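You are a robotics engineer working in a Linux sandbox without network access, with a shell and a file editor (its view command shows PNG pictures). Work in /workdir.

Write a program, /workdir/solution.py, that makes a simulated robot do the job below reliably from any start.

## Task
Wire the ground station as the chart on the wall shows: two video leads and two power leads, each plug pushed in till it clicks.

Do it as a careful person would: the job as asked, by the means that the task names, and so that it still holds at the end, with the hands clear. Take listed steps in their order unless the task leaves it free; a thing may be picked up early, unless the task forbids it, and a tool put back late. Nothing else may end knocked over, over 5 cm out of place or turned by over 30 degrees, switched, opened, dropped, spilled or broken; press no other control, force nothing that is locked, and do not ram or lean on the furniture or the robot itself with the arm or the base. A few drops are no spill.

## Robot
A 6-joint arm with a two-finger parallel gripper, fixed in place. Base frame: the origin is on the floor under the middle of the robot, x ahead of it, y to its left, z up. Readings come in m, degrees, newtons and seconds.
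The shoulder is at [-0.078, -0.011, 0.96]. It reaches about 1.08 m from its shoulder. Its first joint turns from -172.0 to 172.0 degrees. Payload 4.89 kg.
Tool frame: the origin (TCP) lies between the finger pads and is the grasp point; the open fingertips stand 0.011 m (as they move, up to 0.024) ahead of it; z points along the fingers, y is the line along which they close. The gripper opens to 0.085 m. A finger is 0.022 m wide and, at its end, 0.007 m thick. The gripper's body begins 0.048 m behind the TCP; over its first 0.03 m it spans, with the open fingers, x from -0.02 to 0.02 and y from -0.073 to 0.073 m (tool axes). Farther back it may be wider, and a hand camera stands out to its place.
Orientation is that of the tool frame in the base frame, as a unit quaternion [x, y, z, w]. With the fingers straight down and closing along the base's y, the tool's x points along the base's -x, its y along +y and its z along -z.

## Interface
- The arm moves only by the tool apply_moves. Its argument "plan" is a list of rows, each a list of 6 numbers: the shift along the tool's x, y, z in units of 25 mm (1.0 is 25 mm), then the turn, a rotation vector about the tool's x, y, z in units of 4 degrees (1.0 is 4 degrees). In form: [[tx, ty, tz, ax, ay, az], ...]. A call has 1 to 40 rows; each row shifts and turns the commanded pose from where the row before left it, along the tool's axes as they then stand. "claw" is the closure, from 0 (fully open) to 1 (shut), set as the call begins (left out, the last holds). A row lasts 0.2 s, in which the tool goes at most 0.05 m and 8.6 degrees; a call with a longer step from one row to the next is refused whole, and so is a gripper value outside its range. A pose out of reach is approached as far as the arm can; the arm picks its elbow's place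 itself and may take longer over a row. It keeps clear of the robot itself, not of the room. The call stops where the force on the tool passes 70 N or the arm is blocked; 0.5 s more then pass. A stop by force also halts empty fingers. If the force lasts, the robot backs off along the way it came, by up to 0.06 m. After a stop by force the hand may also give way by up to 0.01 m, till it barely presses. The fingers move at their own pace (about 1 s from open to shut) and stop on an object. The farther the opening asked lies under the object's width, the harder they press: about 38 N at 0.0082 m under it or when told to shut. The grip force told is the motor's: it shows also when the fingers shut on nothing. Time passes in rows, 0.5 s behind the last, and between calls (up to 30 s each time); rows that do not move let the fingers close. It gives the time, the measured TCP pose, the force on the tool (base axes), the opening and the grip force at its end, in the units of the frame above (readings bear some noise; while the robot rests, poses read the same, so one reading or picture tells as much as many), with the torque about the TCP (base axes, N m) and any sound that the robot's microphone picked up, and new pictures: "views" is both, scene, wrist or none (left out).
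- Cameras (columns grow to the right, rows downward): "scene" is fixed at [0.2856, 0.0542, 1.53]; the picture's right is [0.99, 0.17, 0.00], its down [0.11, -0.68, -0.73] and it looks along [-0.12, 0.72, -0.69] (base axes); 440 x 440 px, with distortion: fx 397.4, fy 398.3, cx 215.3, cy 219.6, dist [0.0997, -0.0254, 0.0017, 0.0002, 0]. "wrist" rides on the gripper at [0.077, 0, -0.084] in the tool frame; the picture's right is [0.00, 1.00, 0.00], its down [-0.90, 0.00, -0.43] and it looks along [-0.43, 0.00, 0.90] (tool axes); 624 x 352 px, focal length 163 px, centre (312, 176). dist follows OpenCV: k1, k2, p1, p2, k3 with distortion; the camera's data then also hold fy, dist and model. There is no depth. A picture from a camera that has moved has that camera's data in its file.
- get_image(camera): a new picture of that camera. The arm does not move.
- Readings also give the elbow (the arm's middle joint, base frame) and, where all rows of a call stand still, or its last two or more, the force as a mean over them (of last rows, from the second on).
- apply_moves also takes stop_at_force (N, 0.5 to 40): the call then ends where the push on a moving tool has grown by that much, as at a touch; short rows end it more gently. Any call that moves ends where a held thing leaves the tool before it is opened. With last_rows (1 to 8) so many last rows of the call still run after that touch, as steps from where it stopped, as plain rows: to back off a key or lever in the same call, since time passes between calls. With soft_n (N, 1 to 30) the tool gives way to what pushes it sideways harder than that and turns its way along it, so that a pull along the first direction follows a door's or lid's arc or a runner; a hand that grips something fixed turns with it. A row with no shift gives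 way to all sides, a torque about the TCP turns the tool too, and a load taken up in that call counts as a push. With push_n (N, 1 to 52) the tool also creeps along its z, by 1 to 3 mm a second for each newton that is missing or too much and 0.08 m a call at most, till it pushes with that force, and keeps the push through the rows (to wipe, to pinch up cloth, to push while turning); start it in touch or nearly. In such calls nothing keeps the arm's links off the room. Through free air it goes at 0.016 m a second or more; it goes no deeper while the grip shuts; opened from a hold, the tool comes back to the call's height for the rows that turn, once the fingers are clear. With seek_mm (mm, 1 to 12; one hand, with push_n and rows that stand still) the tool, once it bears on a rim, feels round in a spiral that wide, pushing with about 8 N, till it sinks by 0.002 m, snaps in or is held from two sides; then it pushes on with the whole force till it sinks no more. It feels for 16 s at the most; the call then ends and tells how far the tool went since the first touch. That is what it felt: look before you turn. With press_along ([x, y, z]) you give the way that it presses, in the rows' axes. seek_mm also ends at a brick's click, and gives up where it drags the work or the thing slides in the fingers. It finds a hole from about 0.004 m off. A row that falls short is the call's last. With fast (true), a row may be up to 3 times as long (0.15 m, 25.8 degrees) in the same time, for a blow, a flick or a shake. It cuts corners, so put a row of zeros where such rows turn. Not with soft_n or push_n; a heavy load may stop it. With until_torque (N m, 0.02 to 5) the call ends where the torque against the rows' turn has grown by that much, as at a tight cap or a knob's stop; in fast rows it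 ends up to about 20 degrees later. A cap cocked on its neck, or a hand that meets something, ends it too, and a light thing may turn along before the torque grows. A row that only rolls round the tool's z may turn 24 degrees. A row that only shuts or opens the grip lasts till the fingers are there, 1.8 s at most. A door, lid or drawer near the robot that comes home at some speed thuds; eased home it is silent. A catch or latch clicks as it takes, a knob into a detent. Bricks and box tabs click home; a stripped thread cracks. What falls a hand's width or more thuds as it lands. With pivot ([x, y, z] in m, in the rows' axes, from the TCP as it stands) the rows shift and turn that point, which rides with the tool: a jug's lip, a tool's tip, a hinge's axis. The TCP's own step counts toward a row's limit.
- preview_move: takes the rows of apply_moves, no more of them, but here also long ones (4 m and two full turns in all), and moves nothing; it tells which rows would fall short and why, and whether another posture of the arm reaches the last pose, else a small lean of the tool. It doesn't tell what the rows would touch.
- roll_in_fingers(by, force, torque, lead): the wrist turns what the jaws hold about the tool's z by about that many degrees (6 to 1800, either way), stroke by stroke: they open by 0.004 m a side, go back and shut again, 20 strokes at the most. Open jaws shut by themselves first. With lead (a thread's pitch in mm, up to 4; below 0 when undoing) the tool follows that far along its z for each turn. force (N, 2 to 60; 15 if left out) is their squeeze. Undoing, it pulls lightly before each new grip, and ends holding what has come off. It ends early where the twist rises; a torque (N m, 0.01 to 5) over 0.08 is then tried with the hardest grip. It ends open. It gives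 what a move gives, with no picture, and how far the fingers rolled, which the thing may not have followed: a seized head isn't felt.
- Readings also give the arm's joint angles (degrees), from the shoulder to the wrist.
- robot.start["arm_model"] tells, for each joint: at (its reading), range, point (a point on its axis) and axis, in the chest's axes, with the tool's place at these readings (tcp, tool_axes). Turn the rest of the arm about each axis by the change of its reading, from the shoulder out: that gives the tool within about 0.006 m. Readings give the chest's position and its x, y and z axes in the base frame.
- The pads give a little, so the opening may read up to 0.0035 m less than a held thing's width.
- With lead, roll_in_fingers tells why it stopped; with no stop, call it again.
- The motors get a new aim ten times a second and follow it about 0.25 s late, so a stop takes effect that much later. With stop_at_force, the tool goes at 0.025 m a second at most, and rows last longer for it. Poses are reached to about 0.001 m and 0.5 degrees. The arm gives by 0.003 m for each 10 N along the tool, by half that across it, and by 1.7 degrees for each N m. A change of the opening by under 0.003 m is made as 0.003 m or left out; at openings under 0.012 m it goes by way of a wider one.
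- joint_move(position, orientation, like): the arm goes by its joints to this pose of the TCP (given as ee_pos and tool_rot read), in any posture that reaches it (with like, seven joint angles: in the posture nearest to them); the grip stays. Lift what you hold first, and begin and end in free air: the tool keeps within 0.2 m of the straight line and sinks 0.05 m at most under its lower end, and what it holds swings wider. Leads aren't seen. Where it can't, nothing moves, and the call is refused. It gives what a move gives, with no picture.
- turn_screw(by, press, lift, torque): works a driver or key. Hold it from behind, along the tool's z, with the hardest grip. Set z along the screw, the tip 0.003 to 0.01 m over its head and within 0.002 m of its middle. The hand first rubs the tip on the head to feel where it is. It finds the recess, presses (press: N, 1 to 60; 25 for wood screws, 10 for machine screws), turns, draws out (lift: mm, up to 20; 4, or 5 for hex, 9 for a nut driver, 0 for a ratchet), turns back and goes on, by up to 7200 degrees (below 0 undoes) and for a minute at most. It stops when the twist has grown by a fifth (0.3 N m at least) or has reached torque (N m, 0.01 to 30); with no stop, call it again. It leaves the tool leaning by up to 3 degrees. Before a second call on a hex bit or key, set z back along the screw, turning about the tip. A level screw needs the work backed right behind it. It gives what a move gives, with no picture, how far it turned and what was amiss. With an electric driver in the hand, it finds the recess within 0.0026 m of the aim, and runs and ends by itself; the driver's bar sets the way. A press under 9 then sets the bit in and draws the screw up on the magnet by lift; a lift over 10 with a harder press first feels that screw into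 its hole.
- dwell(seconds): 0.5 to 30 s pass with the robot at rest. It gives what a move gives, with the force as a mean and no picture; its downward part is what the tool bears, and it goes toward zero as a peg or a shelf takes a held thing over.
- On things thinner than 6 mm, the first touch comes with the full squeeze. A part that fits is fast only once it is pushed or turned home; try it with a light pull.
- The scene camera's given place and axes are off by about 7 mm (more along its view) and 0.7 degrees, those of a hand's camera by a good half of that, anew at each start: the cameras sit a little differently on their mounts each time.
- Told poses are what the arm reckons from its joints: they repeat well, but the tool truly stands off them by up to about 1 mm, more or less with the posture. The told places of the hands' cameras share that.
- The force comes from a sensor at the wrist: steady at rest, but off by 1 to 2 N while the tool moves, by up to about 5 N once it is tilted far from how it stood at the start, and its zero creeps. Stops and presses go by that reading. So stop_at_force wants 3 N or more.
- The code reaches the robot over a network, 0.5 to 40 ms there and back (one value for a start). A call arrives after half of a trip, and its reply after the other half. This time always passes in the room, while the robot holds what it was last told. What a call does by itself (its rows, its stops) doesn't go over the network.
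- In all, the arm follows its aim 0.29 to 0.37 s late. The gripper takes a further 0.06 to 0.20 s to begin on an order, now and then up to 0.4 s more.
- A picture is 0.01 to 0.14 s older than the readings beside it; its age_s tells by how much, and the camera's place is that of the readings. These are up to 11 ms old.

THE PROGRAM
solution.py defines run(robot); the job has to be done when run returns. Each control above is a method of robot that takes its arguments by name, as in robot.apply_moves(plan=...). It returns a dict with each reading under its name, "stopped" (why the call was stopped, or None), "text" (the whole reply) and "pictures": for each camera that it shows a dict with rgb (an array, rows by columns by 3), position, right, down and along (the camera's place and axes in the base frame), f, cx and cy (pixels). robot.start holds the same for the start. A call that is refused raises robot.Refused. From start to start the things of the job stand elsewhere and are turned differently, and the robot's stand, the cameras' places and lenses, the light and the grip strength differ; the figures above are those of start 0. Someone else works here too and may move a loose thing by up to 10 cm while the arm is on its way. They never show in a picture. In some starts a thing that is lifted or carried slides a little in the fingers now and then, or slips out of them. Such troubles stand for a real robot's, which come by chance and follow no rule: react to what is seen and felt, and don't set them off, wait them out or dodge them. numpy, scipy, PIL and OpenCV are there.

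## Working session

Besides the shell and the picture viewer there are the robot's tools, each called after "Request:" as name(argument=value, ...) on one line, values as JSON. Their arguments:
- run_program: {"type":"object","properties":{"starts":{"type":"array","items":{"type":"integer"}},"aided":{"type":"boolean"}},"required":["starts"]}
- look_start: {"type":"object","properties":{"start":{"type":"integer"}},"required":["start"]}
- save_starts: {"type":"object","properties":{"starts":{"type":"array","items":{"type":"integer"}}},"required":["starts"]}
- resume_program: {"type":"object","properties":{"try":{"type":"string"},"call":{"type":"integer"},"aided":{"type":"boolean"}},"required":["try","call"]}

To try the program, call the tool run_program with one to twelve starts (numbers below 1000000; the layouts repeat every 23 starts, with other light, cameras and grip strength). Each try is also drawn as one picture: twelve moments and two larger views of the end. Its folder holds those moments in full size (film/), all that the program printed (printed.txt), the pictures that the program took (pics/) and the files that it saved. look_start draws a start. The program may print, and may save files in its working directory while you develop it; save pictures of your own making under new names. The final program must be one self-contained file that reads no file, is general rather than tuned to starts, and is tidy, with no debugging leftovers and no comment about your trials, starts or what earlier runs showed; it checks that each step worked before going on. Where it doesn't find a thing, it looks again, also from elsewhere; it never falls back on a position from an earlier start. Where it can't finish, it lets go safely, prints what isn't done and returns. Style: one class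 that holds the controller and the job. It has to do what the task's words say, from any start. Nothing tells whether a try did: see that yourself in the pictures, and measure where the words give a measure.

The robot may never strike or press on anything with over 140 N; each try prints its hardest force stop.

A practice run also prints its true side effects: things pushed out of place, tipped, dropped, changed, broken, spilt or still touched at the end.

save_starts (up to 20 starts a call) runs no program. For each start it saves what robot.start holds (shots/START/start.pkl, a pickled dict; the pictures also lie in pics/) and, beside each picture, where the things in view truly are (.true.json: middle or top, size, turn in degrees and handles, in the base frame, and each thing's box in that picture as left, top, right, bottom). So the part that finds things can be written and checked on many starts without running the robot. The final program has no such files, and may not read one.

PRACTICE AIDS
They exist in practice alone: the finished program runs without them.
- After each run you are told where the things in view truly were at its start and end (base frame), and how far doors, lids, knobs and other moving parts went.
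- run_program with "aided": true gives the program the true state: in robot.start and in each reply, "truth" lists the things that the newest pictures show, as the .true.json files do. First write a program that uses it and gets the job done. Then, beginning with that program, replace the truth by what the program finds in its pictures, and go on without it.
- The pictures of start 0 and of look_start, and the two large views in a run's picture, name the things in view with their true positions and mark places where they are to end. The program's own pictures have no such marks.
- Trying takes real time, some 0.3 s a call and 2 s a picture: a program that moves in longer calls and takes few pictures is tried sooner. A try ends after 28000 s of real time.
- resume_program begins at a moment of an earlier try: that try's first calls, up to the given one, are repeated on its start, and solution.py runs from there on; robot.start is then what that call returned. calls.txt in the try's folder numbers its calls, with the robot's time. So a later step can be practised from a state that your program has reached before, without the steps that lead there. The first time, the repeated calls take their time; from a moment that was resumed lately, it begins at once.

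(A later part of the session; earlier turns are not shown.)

View /workdir/v/a.png

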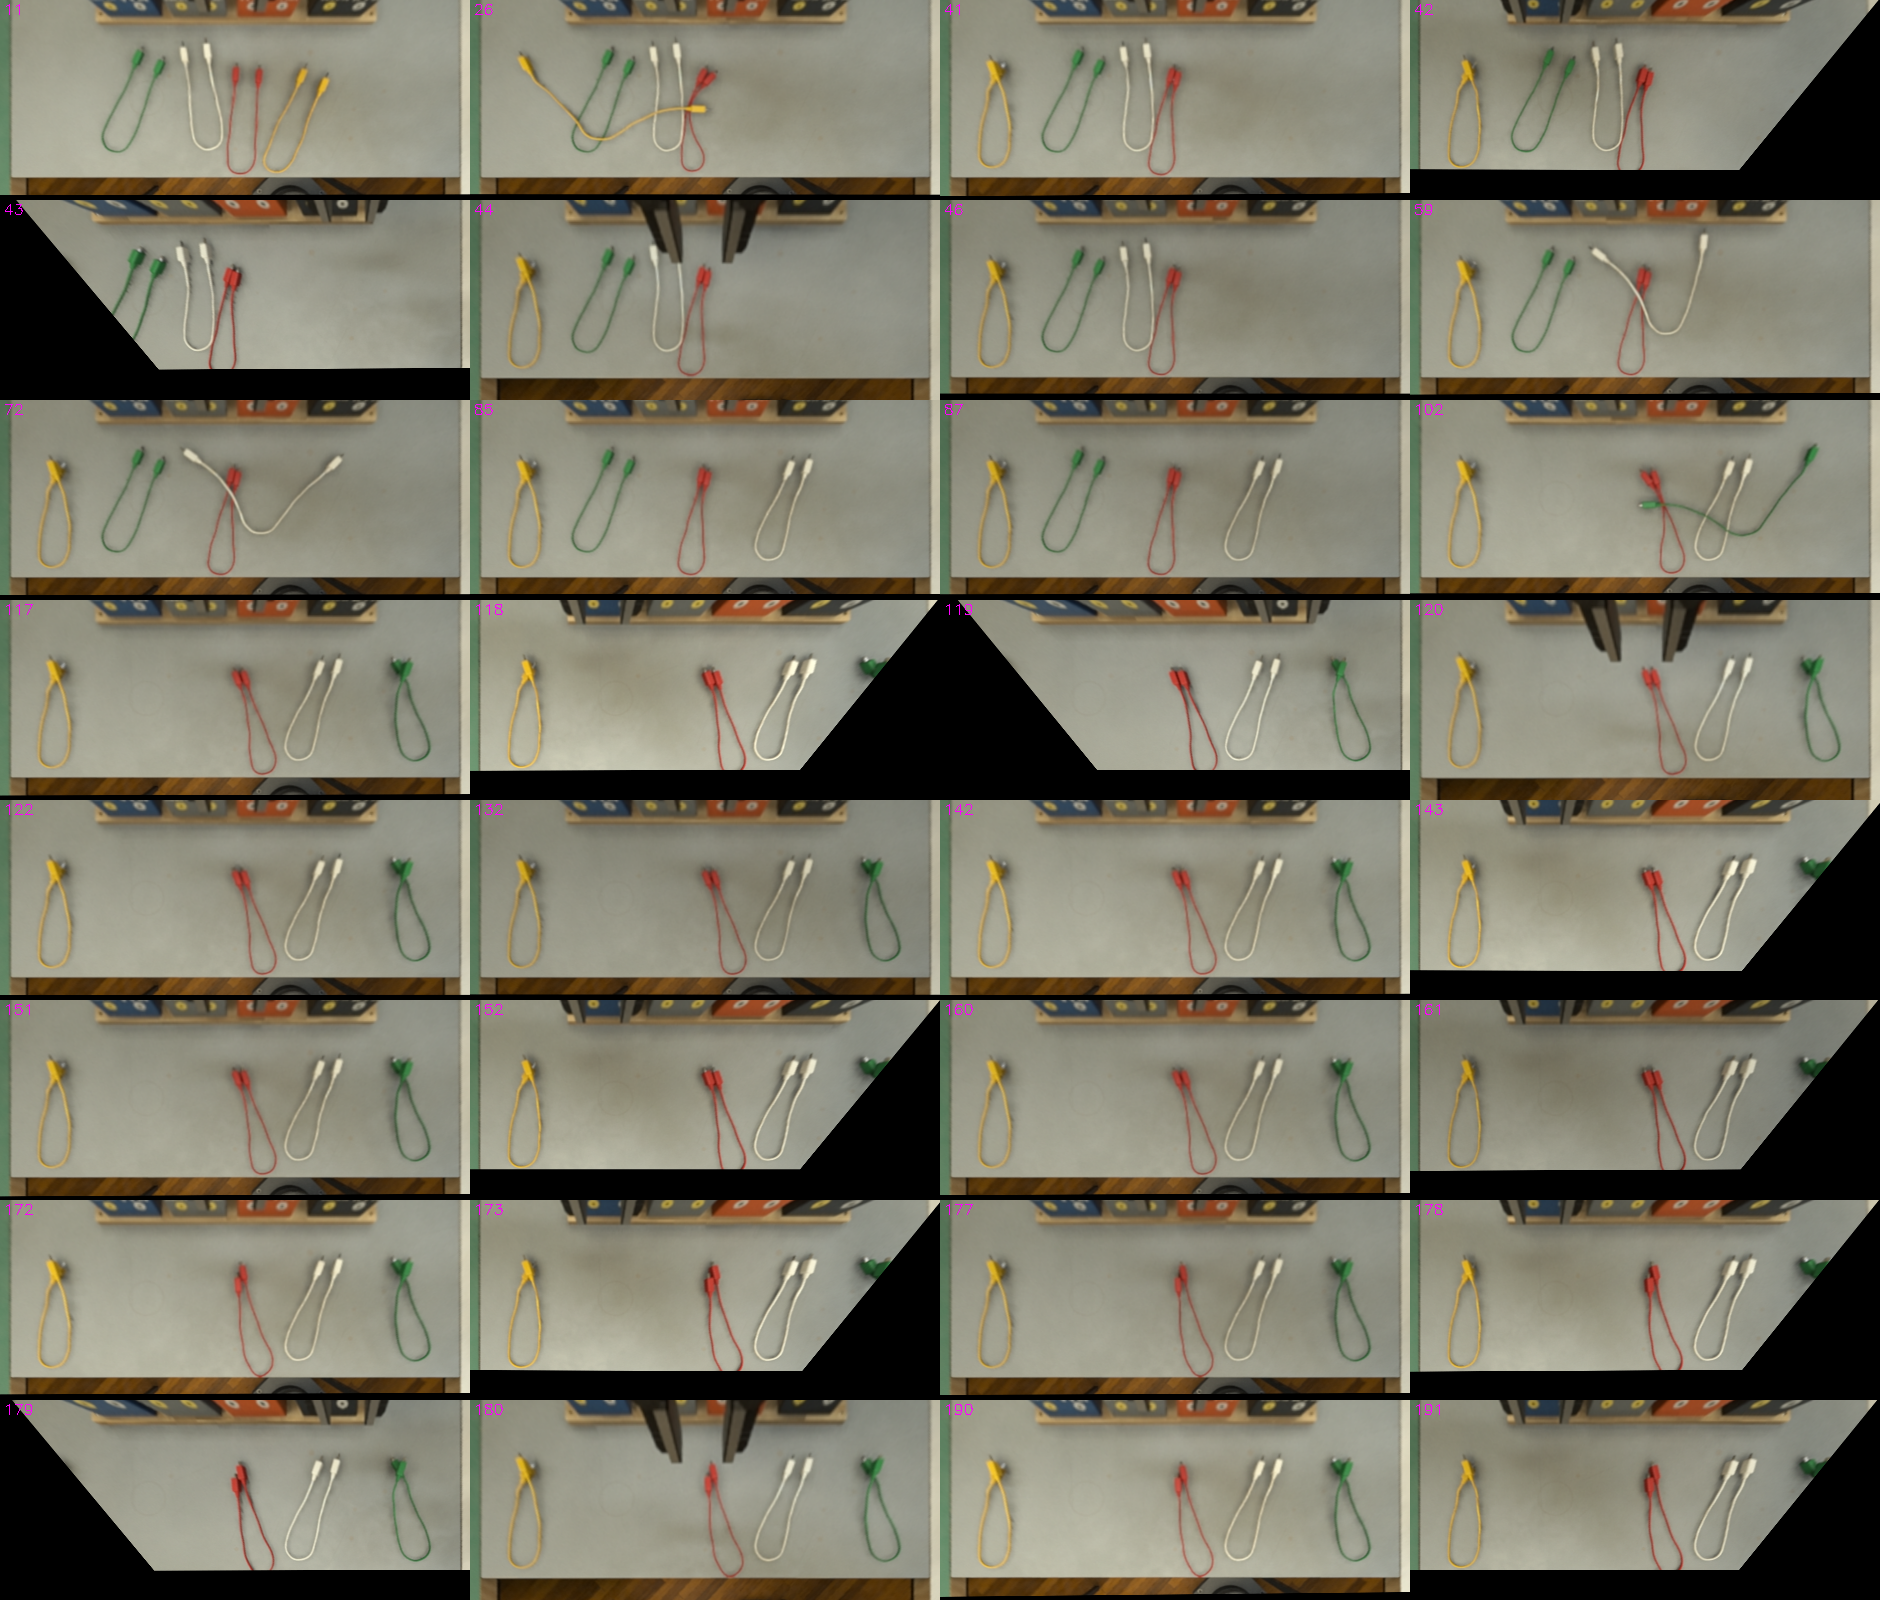

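View /workdir/v/b.png

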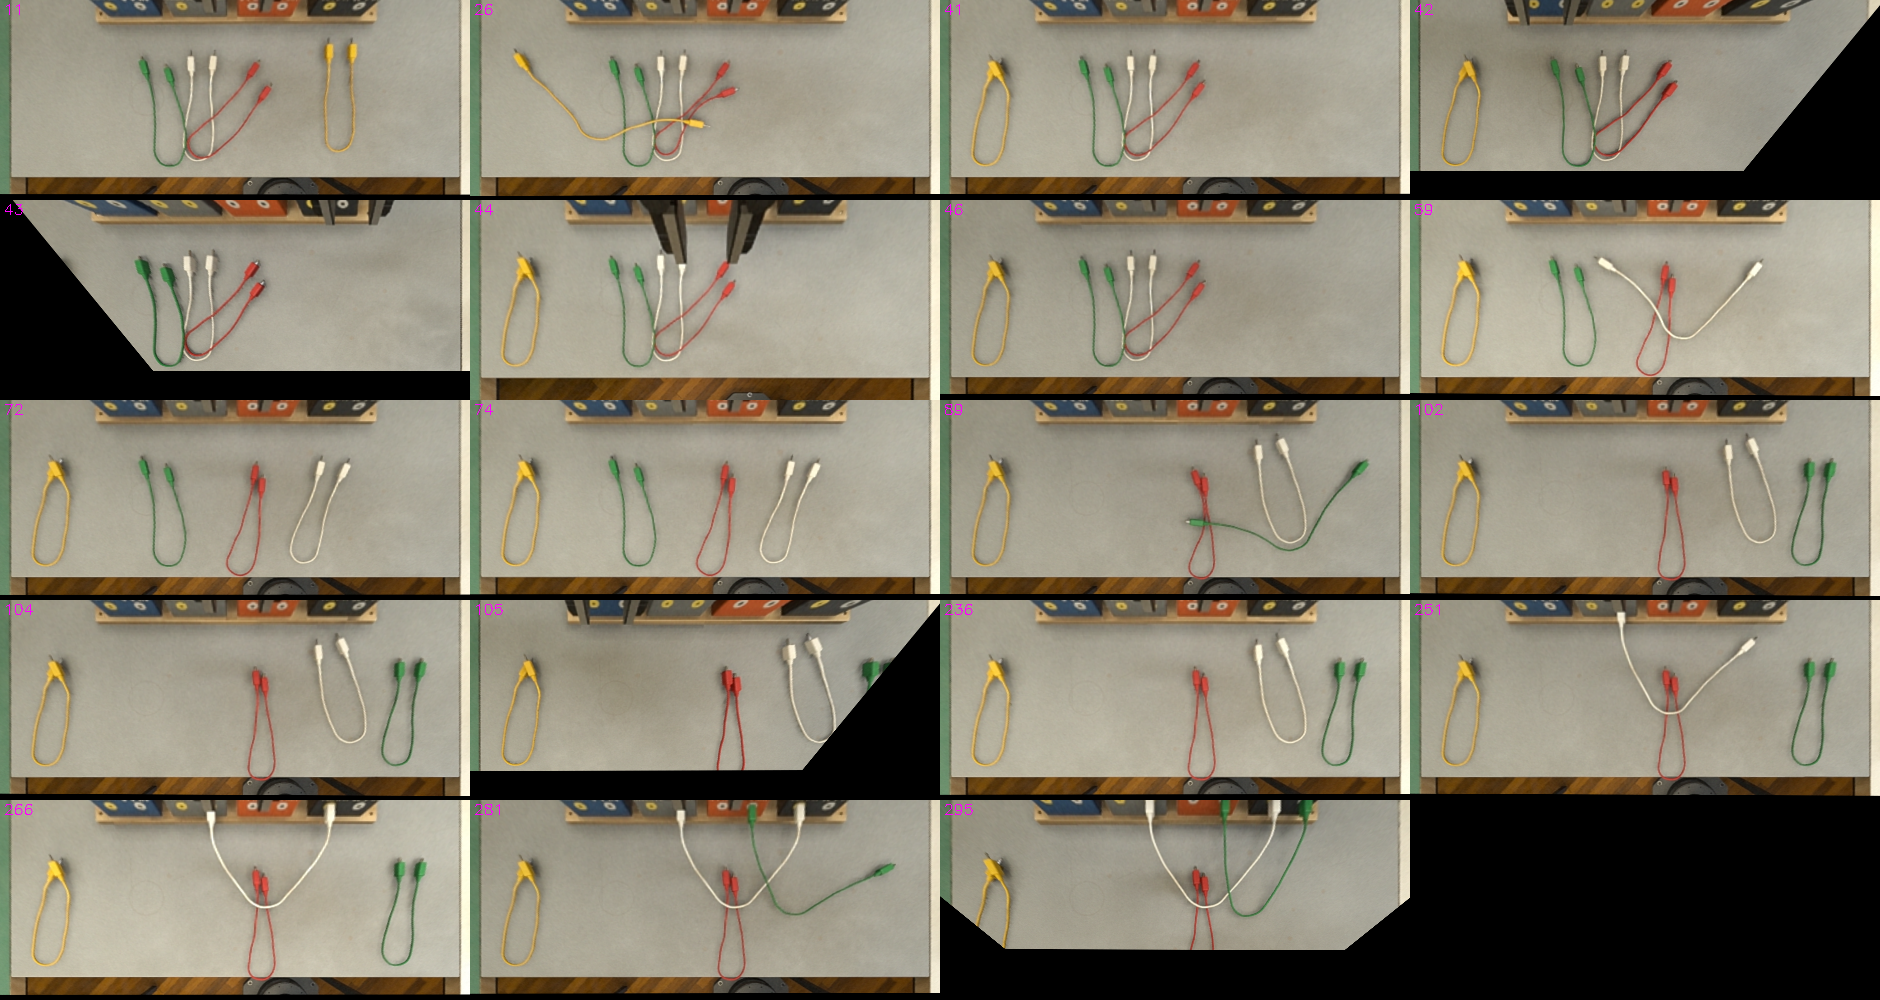

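View /workdir/v/c.png

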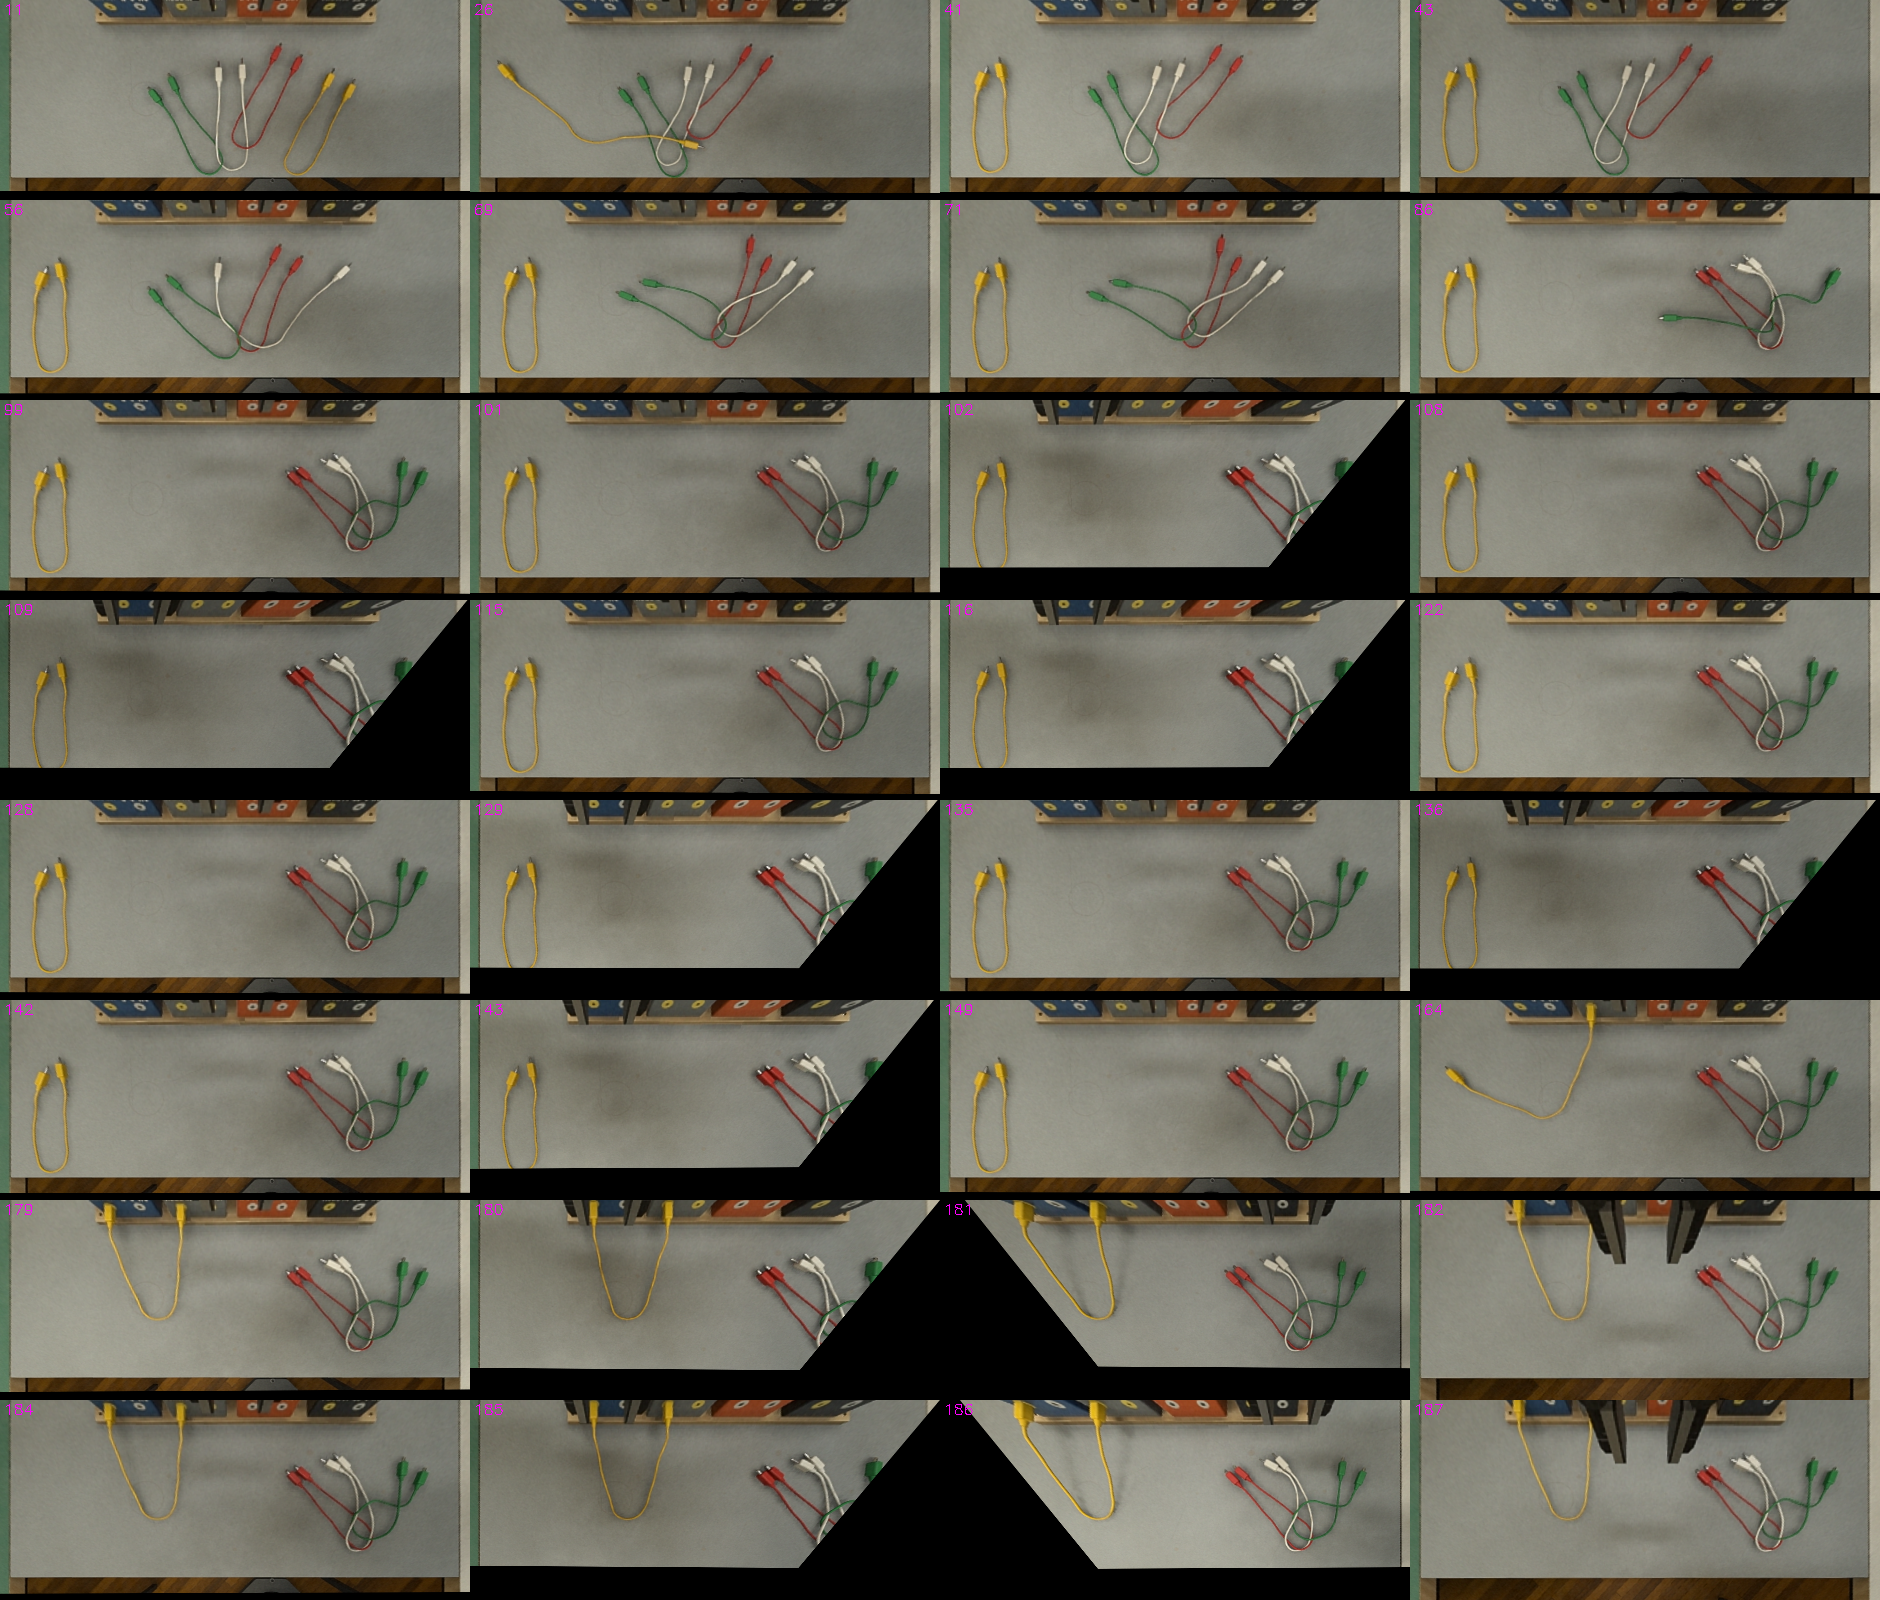

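```bash
cd /workdir; sed -n '/#236 /,/#283 /p' runs/011_start14/trace.txt | cut -c1-230; grep chart runs/011_start22/trace.txt
```

```text
  #236 apply t=372 p=[ 220.2 -130.2  269.9] hd=0.0 tilt=0.1 F=[-0.1  0.4 -0.4] w=25.9 {'views': 'wrist'} 14  
   cand white [386. -64.   6.   3.   0.] 0.89
   cand white [435. -51.   6.  19.   0.] 0.85
   cand white [-215. -313.    6.   37.    0.] 0.55
  #237 apply t=375 p=[387.1 -71.2 108. ] hd=2.8 tilt=12.0 F=[-0.7  0.1 -0.4] w=25.9 {} 6  
  #238 apply t=376 p=[385.9 -71.3  77.3] hd=2.9 tilt=12.0 F=[-0.3  0.1  0.2] w=25.9 {'views': 'wrist'} 2  
   close white [383.3 -65.    6.5   5.9   0. ] 0.95
  #239 apply t=377 p=[384.4 -71.5  43. ] hd=6.0 tilt=11.9 F=[-0.4  0.1  0. ] w=25.9 {} 2  
  #240 apply t=378 p=[383.4 -72.5  26.9] hd=6.0 tilt=12.3 F=[-0.7  0.1  0.3] w=25.9 {'stop_at_force': 6} 4  
  #241 apply t=380 p=[383.4 -72.5  27. ] hd=6.0 tilt=12.3 F=[-0.4  0.3  0.7] w=13.3 {'claw': 1, 'views': 'wrist'} 3  
  #242 apply t=382 p=[383.7 -72.4  66.5] hd=6.0 tilt=12.3 F=[-0.6  0.1 -0.9] w=13.3 {} 3  
  #243 apply t=384 p=[177.  -95.7  87.8] hd=0.3 tilt=11.7 F=[ 0.1  0.5 -0.1] w=12.9 {'views': 'wrist'} 9  
      truth white video plug [176.4 -88.   66.9] inhand [-3.3  0.6 22. ] held [-2.9 -0.  21.7] -45.0 92 [0.8, 0.814]
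  #244 apply t=386 p=[177.9 -42.   66.9] hd=-0.1 tilt=12.1 F=[-0.3 -0.1 -0.3] w=12.9 {} 4  
  #245 apply t=387 p=[176.5 -39.5  68.1] hd=-0.1 tilt=12.1 F=[-0.3 -0.4 -0.3] w=12.9 {'views': 'wrist'} 2  
      truth white video plug [176.4 -31.4  46.9] inhand [-3.5  0.2 22.4] held [-2.9 -0.  21.7] -45.0 92 [0.78, 0.795]
   aim err [-0.4 -4.1  0.6]
  #246 apply t=389 p=[176.9 -29.8  66.1] hd=0.1 tilt=11.6 F=[-1.7 -5.4 -0.9] w=12.9 {'stop_at_force': 12} 6  
   depth [-0.3  5.5 -1.5]
  #247 apply t=391 p=[176.5 -20.   66.2] hd=-0.0 tilt=10.9 F=[ -1.1 -25.5   2.2] w=12.9 {'stop_at_force': 24, 'views': 'wrist'} 9  snap
      truth white video plug [175.7 -12.3  44.9] inhand [-3.5  0.8 22.4] held [-2.9 -0.  21.7] -45.0 91 [0.778, 0.793]
   depth [-0.5 15.  -1.5]
  #248 apply t=394 p=[176.5 -20.   66.3] hd=-0.0 tilt=10.8 F=[-0.3 -0.1 -0.2] w=25.9 {'claw': 0.7} 3  
  #249 apply t=395 p=[177.4 -15.8 106.6] hd=-0.1 tilt=12.0 F=[-0.4  0.4 -0.5] w=25.9 {} 3  
  #250 apply t=396 p=[177.4 -16.2 109.6] hd=-0.1 tilt=12.2 F=[-0.1 -0.  -0.7] w=25.9 {'claw': 0.7} 1  
  #251 apply t=398 p=[ 218.9 -130.7  269.9] hd=-0.2 tilt=0.1 F=[-0.4  0.5 -0.4] w=25.9 {'views': 'wrist'} 7  
   cand white [423. -52.   6. -48.   0.] 0.93
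   cand white [ 553. -114.    6.    6.    0.] 0.81
   cand white [-216. -312.    6.   36.    0.] 0.56
  #252 apply t=401 p=[417.9 -56.4 108.3] hd=-48.0 tilt=11.9 F=[-0.4 -0.1 -0.1] w=25.9 {} 7  
  #253 apply t=402 p=[418.  -56.6  77.1] hd=-48.0 tilt=12.1 F=[-0.1 -0.   0.2] w=25.9 {'views': 'wrist'} 2  
   close white [422.2 -53.    6.5 -47.8   0. ] 0.96
  #254 apply t=403 p=[416.6 -57.9  42.7] hd=-47.5 tilt=11.9 F=[ 0.3 -0.1  0.5] w=25.9 {} 2  
  #255 apply t=405 p=[417.2 -56.8  27.5] hd=-48.0 tilt=12.1 F=[-0.1  0.1  0.3] w=25.9 {'stop_at_force': 6} 4  
  #256 apply t=406 p=[417.2 -56.9  27.5] hd=-48.0 tilt=12.1 F=[ 0.  -0.1  0.3] w=12.9 {'claw': 1, 'views': 'wrist'} 3  
  #257 apply t=408 p=[417.2 -56.9  67.5] hd=-48.0 tilt=12.1 F=[-0.4 -0.1 -0.5] w=12.9 {} 3  
  #258 apply t=410 p=[384.7 -94.8  87.7] hd=0.1 tilt=12.2 F=[ 0.2  0.5 -0.4] w=13.3 {'views': 'wrist'} 6  
      truth white video plug [384.3 -87.9  66.9] inhand [-2.4  0.4 21.8] held [-1.8 -0.  21.9] -45.0 90 [0.8, 0.813]
  #259 apply t=411 p=[385.5 -41.6  67.9] hd=-0.1 tilt=12.2 F=[-0.4  0.1 -0.3] w=13.3 {} 4  
  #260 apply t=412 p=[385.1 -38.6  67.7] hd=-0.1 tilt=12.2 F=[-0.2 -0.2 -0.2] w=13.3 {'views': 'wrist'} 2  
      truth white video plug [385.7 -31.3  46.9] inhand [-2.7 -0.5 21.9] held [-1.8 -0.  21.9] -45.0 90 [0.78, 0.793]
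   aim err [ 0.2 -4.2 -0.3]
  #261 apply t=414 p=[384.6 -28.5  67.5] hd=0.2 tilt=11.2 F=[-1.3 -4.8 -2.2] w=12.9 {'stop_at_force': 12} 6  
   depth [-0.4  5.6 -0.6]
  #262 apply t=417 p=[384.5 -18.8  67.3] hd=0.2 tilt=11.2 F=[  0.1 -23.6   2.4] w=12.9 {'stop_at_force': 24, 'views': 'wrist'} 9  snap
      truth white video plug [385.  -12.3  45.9] inhand [-2.3 -0.5 22.3] held [-1.8 -0.  21.9] -45.0 89 [0.779, 0.793]
   depth [-0.6 15.2 -0.8]
  #263 apply t=419 p=[384.6 -18.9  67.2] hd=0.2 tilt=11.3 F=[-0.4 -0.1 -0.2] w=25.9 {'claw': 0.7} 3  
  #264 apply t=421 p=[385.  -15.9 108. ] hd=0.2 tilt=12.5 F=[-0.4 -0.1 -0.3] w=25.9 {} 3  
  #265 apply t=422 p=[385.1 -16.3 109.7] hd=0.2 tilt=12.5 F=[-0.3  0.3 -0.5] w=25.9 {'claw': 0.7} 1  
  #266 apply t=424 p=[ 219.7 -129.2  271.1] hd=0.0 tilt=-0.0 F=[ 0.1  0.6 -0.3] w=25.9 {'views': 'wrist'} 8  
   cand green [589. -99.   6. -14.   0.] 0.94
   cand green [548. -99.   6.  -3.   0.] 0.92
  #267 apply t=427 p=[ 549.2 -107.8  107. ] hd=-3.5 tilt=11.9 F=[-0.5  0.2 -0.7] w=25.9 {} 10  
  #268 apply t=428 p=[ 547.8 -106.5   76.8] hd=-3.6 tilt=12.1 F=[-0.4  0.4  0. ] w=25.9 {'views': 'wrist'} 2  
   close green [545.1 -99.1   6.5  -1.7   0. ] 0.98
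  #269 apply t=429 p=[ 544.5 -105.3   43.2] hd=-1.9 tilt=12.1 F=[-0.4 -0.   0.3] w=25.9 {} 2  
  #270 apply t=431 p=[ 545.  -105.8   27. ] hd=-1.4 tilt=11.6 F=[-0.3  0.6  0.1] w=25.9 {'stop_at_force': 6} 4  
  #271 apply t=433 p=[ 544.9 -105.8   26.9] hd=-1.4 tilt=11.6 F=[-0.3  0.4  0.1] w=12.9 {'claw': 1, 'views': 'wrist'} 3  
  #272 apply t=434 p=[ 545.2 -105.9   67.1] hd=-1.4 tilt=11.6 F=[-0.4  0.3 -0.6] w=12.9 {} 3  
  #273 apply t=437 p=[302.7 -91.9  88.3] hd=-0.1 tilt=12.3 F=[ 0.1  0.4 -0.2] w=12.9 {'views': 'wrist'} 10  
      truth green power plug [302.3 -85.1  67.9] inhand [-2.3  0.3 21.4] held [-2.5 -0.  21.4] -45.0 91 [0.801, 0.815]
  #274 apply t=438 p=[301.8 -37.7  67.5] hd=-0.1 tilt=12.0 F=[-0.4 -0.  -0.5] w=12.9 {} 4  
  #275 apply t=439 p=[301.5 -34.6  67.1] hd=-0.1 tilt=12.0 F=[-0.6  0.1 -0.3] w=12.9 {'views': 'wrist'} 2  
      truth green power plug [301.5 -29.2  46.9] inhand [-1.   0.  20.9] held [-2.5 -0.  21.4] -45.0 90 [0.78, 0.793]
   aim err [-0.4 -3.7 -0.3]
  #276 apply t=441 p=[301.7 -26.4  66.4] hd=0.2 tilt=11.4 F=[-2.8 -8.1 -0.8] w=12.9 {'stop_at_force': 12} 6  
   depth [-0.3  4.3 -1. ]
  #277 apply t=443 p=[301.6 -20.3  66.7] hd=0.1 tilt=11.0 F=[ -0.3 -30.5   3.3] w=12.9 {'stop_at_force': 24, 'views': 'wrist'} 7  snap
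      truth green power plug [300.8 -14.4  45.9] inhand [-1.8  0.8 21.5] held [-2.5 -0.  21.4] -45.0 89 [0.779, 0.793]
   depth [-0.4 10.3 -0.8]
  #278 apply t=446 p=[301.6 -20.4  66.7] hd=0.1 tilt=11.1 F=[-0.4 -0.2 -0.3] w=25.9 {'claw': 0.7} 3  
  #279 apply t=447 p=[302.  -16.  105.6] hd=0.0 tilt=12.0 F=[ 0.  -4.  -3.5] w=25.9 {} 3  
  #280 apply t=448 p=[302.  -16.2 110.1] hd=0.0 tilt=12.0 F=[-0.4 -3.  -3.6] w=25.5 {'claw': 0.7} 1  
  #281 apply t=450 p=[ 221.1 -129.8  271.1] hd=0.1 tilt=0.6 F=[-0.1  0.6 -0.2] w=25.9 {'views': 'wrist'} 7  
   cand green [577. -99.   6. -63.   0.] 0.96
  #282 apply t=453 p=[ 571.2 -103.5  106.3] hd=-63.2 tilt=11.8 F=[-0.1 -0.1  0.1] w=25.9 {} 10  
  #283 apply t=454 p=[ 571.1 -102.9   77. ] hd=-62.7 tilt=12.2 F=[ 0.1 -0.4  0.4] w=25.9 {'views': 'wrist'} 2  
   chart 0 {'yellow': 3.0, 'red': 0.0, 'green': 0.0}
   chart 1 {'yellow': 0.0, 'red': 2.9, 'green': 0.0}
   chart 2 {'yellow': 2.8, 'red': 0.0, 'green': 0.0}
   chart 3 {'yellow': 0.1, 'red': 0.0, 'green': 0.0}
   chart 4 {'yellow': 0.0, 'red': 2.5, 'green': 0.0}
   chart 5 {'yellow': 0.0, 'red': 0.0, 'green': 2.2}
   chart 6 {'yellow': 0.1, 'red': 0.0, 'green': 0.0}
   chart 7 {'yellow': 0.0, 'red': 0.0, 'green': 2.3}
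```

```bash
cd /workdir; for s in 4 22; do grep -B1 -A0 -E "aim err|depth" runs/011_start$s/trace.txt | grep -v "^--" | cut -c1-200; done | head -120
```

```text
      truth white video plug [177.1 -30.7  47.5] inhand [-4.2  0.  21.4] held [-2.6 -0.  21.9] -45.0 90 [0.78, 0.793]
   aim err [ 0.2 -4.2 -0.3]
  #253 apply t=490 p=[176.9 -30.   67.2] hd=-0.2 tilt=11.7 F=[-0.6 -5.3 -0.5] w=12.7 {'stop_at_force': 12} 6  
   depth [ 0.   5.  -0.7]
      truth white video plug [177.8 -11.6  46.5] inhand [-4.2 -0.7 21.8] held [-2.6 -0.  21.9] -45.0 90 [0.779, 0.793]
   depth [ 0.2 14.8 -0.9]
      truth white video plug [385.7 -31.4  47.5] inhand [-2.4 -0.6 21.6] held [-1.9  0.  21.7] -45.0 90 [0.781, 0.794]
   aim err [ 0.1 -3.8  0.3]
  #268 apply t=515 p=[385.1 -28.7  67.2] hd=-0.1 tilt=11.3 F=[-1.3 -4.5 -0.5] w=13.2 {'stop_at_force': 12} 6  
   depth [ 0.2  5.4 -0.7]
      truth white video plug [385.7 -11.6  46.5] inhand [-2.7 -0.7 21.5] held [-1.9  0.  21.7] -45.0 89 [0.779, 0.793]
   depth [ 0.  15.8 -0.9]
      truth green power plug [301.6 -27.8  47.5] inhand [-2.5  0.3 22.1] held [-2.6 -0.  21.9] -45.0 90 [0.781, 0.794]
   aim err [-0.1 -3.8  0.7]
  #328 apply t=642 p=[302.2 -26.8  67.5] hd=0.0 tilt=11.5 F=[ 1.5 -8.4  1.6] w=13.2 {'stop_at_force': 12} 6  
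   depth [ 0.3  4.2 -0.5]
      truth green power plug [302.3 -14.4  46.5] inhand [-2.1 -0.2 21.8] held [-2.6 -0.  21.9] -45.0 89 [0.779, 0.793]
   depth [ 0.1 10.2 -0.6]
      truth green power plug [437.4 -27.8  47.5] inhand [-3.6 -0.2 20.5] held [-3.5 -0.  21.4] -45.0 90 [0.78, 0.793]
   aim err [ 0.1 -3.7 -0.4]
  #343 apply t=666 p=[436.9 -27.1  66.4] hd=-0.1 tilt=11.3 F=[-0.4 -8.8  0.4] w=13.2 {'stop_at_force': 12} 6  
   depth [-0.   4.5 -0.9]
      truth green power plug [437.4 -13.7  46.5] inhand [-3.6 -0.3 20.7] held [-3.5 -0.  21.4] -45.0 90 [0.779, 0.793]
   depth [ 0.1 10.4 -1.1]
      truth yellow video plug [125.8 -29.7  46.5] inhand [-4.8 -1.  22.2] held [-2.8 -0.  21.7] -45.0 89 [0.78, 0.794]
   aim err [-0.1 -3.7 -0.4]
  #159 apply t=273 p=[125.8 -30.9  66.8] hd=-0.2 tilt=11.8 F=[ 2.5 -5.1 -1. ] w=12.8 {'stop_at_force': 12} 6  
   depth [ 0.8  4.3 -0.9]
      truth yellow video plug [126.6 -12.   45.5] inhand [-4.2 -1.1 22.8] held [-2.8 -0.  21.7] -45.0 89 [0.779, 0.793]
   depth [ 0.4 14.3 -0.7]
      truth yellow video plug [  1.4 -32.3  46.5] inhand [-2.3 -1.2 23.6] held [-2.  -0.  22.8] -45.0 90 [0.781, 0.794]
   aim err [ 0.2 -4.7  0.3]
  #174 apply t=298 p=[  0.9 -28.6  67.6] hd=0.2 tilt=11.8 F=[ 3.7 -5.9  0. ] w=12.8 {'stop_at_force': 12} 6  
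   depth [ 1.   6.  -1.2]
      truth yellow video plug [  1.4 -12.5  45.5] inhand [-1.9 -0.5 23.3] held [-2.  -0.  22.8] -45.0 89 [0.779, 0.793]
   depth [ 0.9 15.5 -0.9]
      truth green power plug [301.9 -29.2  46.5] inhand [-1.6 -0.6 22.4] held [-2.4 -0.  21.6] 135.0 90 [0.781, 0.794]
   aim err [-0.6 -4.6  0.4]
  #224 apply t=406 p=[302.5 -26.2  67. ] hd=-0.3 tilt=11.2 F=[  1.2 -10.8  -0.2] w=12.8 {'stop_at_force': 12} 6  
   depth [ 0.6  4.4 -0.7]
      truth green power plug [303.3 -15.1  45.5] inhand [-1.5 -0.5 22.1] held [-2.4 -0.  21.6] 135.0 90 [0.779, 0.793]
   depth [ 0.9  9.7 -0.8]
      truth green power plug [437.7 -30.8  46.5] inhand [ 0.4 -0.5 21.1] held [-2.2  0.  21.4] -114.0 88 [0.78, 0.794]
   aim err [ 0.1 -4.3 -0.2]
  #239 apply t=430 p=[437.9 -26.2  66.9] hd=0.2 tilt=11.9 F=[ 1.4 -6.6  0.1] w=12.8 {'stop_at_force': 12} 6  
   depth [ 0.8  4.3 -0.5]
      truth green power plug [439.1 -15.2  46.5] inhand [ 0.5 -1.5 21. ] held [-2.2  0.  21.4] -125.0 88 [0.779, 0.794]
   depth [ 0.6 11.4 -0.3]
```

```bash
cd /workdir && ls && ls src dev runs | head -120 && wc -l src/*.py
```

```text
dev
pics
runs
shots
solution.py
src
start0
v
dev:
ba0.py
base.py
build.sh
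c1.py
dbg.py
e1.py
e2.py
e3.py
e4.py
ld.py
mont.py
r.py
st.pkl
sv.py
t1.py
t2.py
t3.py
t4.py
t5.py
t6.py
t7.py
t8.py
t9.py
util.py

runs:
002_start1
004_start4
005_start4
006_start4
007_start4
008_start0
008_start19
008_start5
009_start1
009_start10
009_start11
009_start2
009_start3
009_start4
009_start6
009_start7
009_start8
009_start9
010_start12
010_start13
010_start14
010_start15
010_start16
010_start17
010_start18
010_start20
010_start21
010_start22
011_start14
011_start22
011_start4

src:
a_head.py
b_move.py
c_cam.py
d_station.py
d_tchart.py
e_plugs.py
f_hand.py
g_job.py
   39 src/a_head.py
   42 src/b_move.py
   52 src/c_cam.py
  144 src/d_station.py
   34 src/d_tchart.py
   80 src/e_plugs.py
  101 src/f_hand.py
   47 src/g_job.py
  539 total
```

```bash
cd /workdir && cat src/a_head.py src/b_move.py src/c_cam.py
```

```text
"""Wires the ground station as its wall chart shows.

All places are in the station's frame: the origin lies on the table under the leftmost
socket, x runs along the sockets, y into the wall and z up. A heading is a turn about z
from that y, in degrees.
"""
import itertools

import cv2
import numpy as np
from scipy.optimize import least_squares
from scipy.spatial.transform import Rotation

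X, Y, Z = np.eye(3)


class Wiring:
    SOCKETS = np.array([[x, 0, 0.047] for x in (0, 0.052, 0.125, 0.177, 0.25, 0.302, 0.385, 0.437)])
    RING = 0.0092
    RECEIVER = ((-0.026, 0.078), (0, 0.072), (0.014, 0.082))
    BATTERY = ((0.224, 0.328), (0, 0.072), (0.014, 0.09))
    TINTS = {"yellow": (1.44, 1.14, 0.18), "red": (1.15, 0.36, 0.29), "green": (0.39, 0.89, 0.49)}
    PINS = {"yellow": 0.014, "white": 0.014, "red": 0.01, "green": 0.01}
    LYING = 0.0065
    TILT = 12
    AJAR = 0.7

    class Trouble(Exception):
        """A step did not work."""

    def __init__(self, robot):
        self.robot = robot
        self.reading = robot.start
        self.origin, self.axes = np.zeros(3), np.eye(3)
        self.mount = np.zeros(6)
        self.held = None
        self.wiring = {}
        self.plugged = set()

    # ---- moving

    @staticmethod
    def way(heading):
        return np.array([-np.sin(np.radians(heading)), np.cos(np.radians(heading)), 0])

    @staticmethod
    def attitude(heading, tilt):
        """Tool axes with the fingers leaning toward a heading and the camera behind them."""
        upright = np.column_stack([-Y, -X, -Z])
        return Rotation.from_euler("xz", [tilt, heading], degrees=True).as_matrix() @ upright

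    def set_station(self, pose):
        self.origin = np.array(pose[:3])
        self.axes = Rotation.from_rotvec(Z * pose[3]).as_matrix()

    @property
    def place(self):
        return (np.array(self.reading["ee_pos"]) - self.origin) @ self.axes

    @property
    def turn(self):
        return self.axes.T @ Rotation.from_quat(self.reading["tool_rot"]).as_matrix()

    def move(self, place, turn=None, step=0.04, rest=0, **options):
        """Goes straight to a pose. Returns whether it got there unstopped."""
        start = self.turn
        shift = np.asarray(place) - self.place
        spin = np.zeros(3) if turn is None else Rotation.from_matrix(start.T @ turn).as_rotvec()
        count = max(1, np.linalg.norm(shift) / step, np.degrees(np.linalg.norm(spin)) / 8)
        count = min(int(np.ceil(count)), 40 - rest)
        plan = []
        for k in range(count):
            axes = start @ Rotation.from_rotvec(spin * k / count).as_matrix()
            plan.append((np.r_[shift @ axes / 0.025, np.degrees(spin) / 4] / count).tolist())
        self.reading = self.robot.apply_moves(plan=plan + [[0] * 6] * rest, **options)
        return not self.reading["stopped"]

    def look(self, place, heading, tilt, **options):
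        self.move(place, self.attitude(heading, tilt), rest=1, views="wrist", **options)
        return self.reading["pictures"]["wrist"]

    # ---- cameras

    def camera(self, picture):
        """Place and axes of a picture's camera, the hand camera's true mount allowed for."""
        axes = np.column_stack([picture[key] for key in ("right", "down", "along")])
        axes = Rotation.from_matrix(axes).as_matrix()
        place = picture["position"] + axes @ self.mount[:3]
        axes = axes @ Rotation.from_rotvec(self.mount[3:]).as_matrix()
        return (place - self.origin) @ self.axes, self.axes.T @ axes

    @staticmethod
    def lens(picture):
        matrix = np.array([[picture["f"], 0, picture["cx"] - 0.5],
                           [0, picture.get("fy", picture["f"]), picture["cy"] - 0.5], [0, 0, 1]])
        return matrix, np.array(picture.get("dist", np.zeros(5)), float)

    def project(self, picture, points):
        place, axes = self.camera(picture)
        matrix, (k1, k2, p1, p2, k3) = self.lens(picture)
        local = (points - place) @ axes
        depth = np.maximum(local[..., 2], 1e-3)
        x, y = local[..., 0] / depth, local[..., 1] / depth
        r = x * x + y * y
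        gain = 1 + r * (k1 + r * (k2 + r * k3))
        bent = np.stack([x * gain + 2 * p1 * x * y + p2 * (r + 2 * x * x),
                         y * gain + 2 * p2 * x * y + p1 * (r + 2 * y * y)], -1)
        return bent * np.diag(matrix)[:2] + matrix[:2, 2]

    def rays(self, picture, pixels):
        flat = cv2.undistortPoints(np.array(pixels, float).reshape(-1, 1, 2), *self.lens(picture))[:, 0]
        return np.column_stack([flat, np.ones(len(flat))]) @ self.camera(picture)[1].T

    def sample(self, picture, points, image=None):
        """The picture's values at a grid of points; zero outside it."""
        image = picture["rgb"] if image is None else image
        pixels = np.clip(self.project(picture, points), -9, 9999).astype(np.float32)
        return cv2.remap(image.astype(np.float32), pixels, None, cv2.INTER_LINEAR)

    @staticmethod
    def grid(corner, across, down, columns, rows):
        return corner + np.arange(columns)[:, None] * across + np.arange(rows)[:, None, None] * down

    @staticmethod
    def ramp(value, low, high):
        return np.clip((value - low) / (high - low), 0, 1)

    @staticmethod
    def peaks(scores, spacing, least, count):
        """Column and row of the highest local maxima."""
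        top = (scores >= cv2.dilate(scores, np.ones((spacing, spacing)))) & (scores > least)
        return np.argwhere(top)[np.argsort(-scores[top])[:count], ::-1]
```

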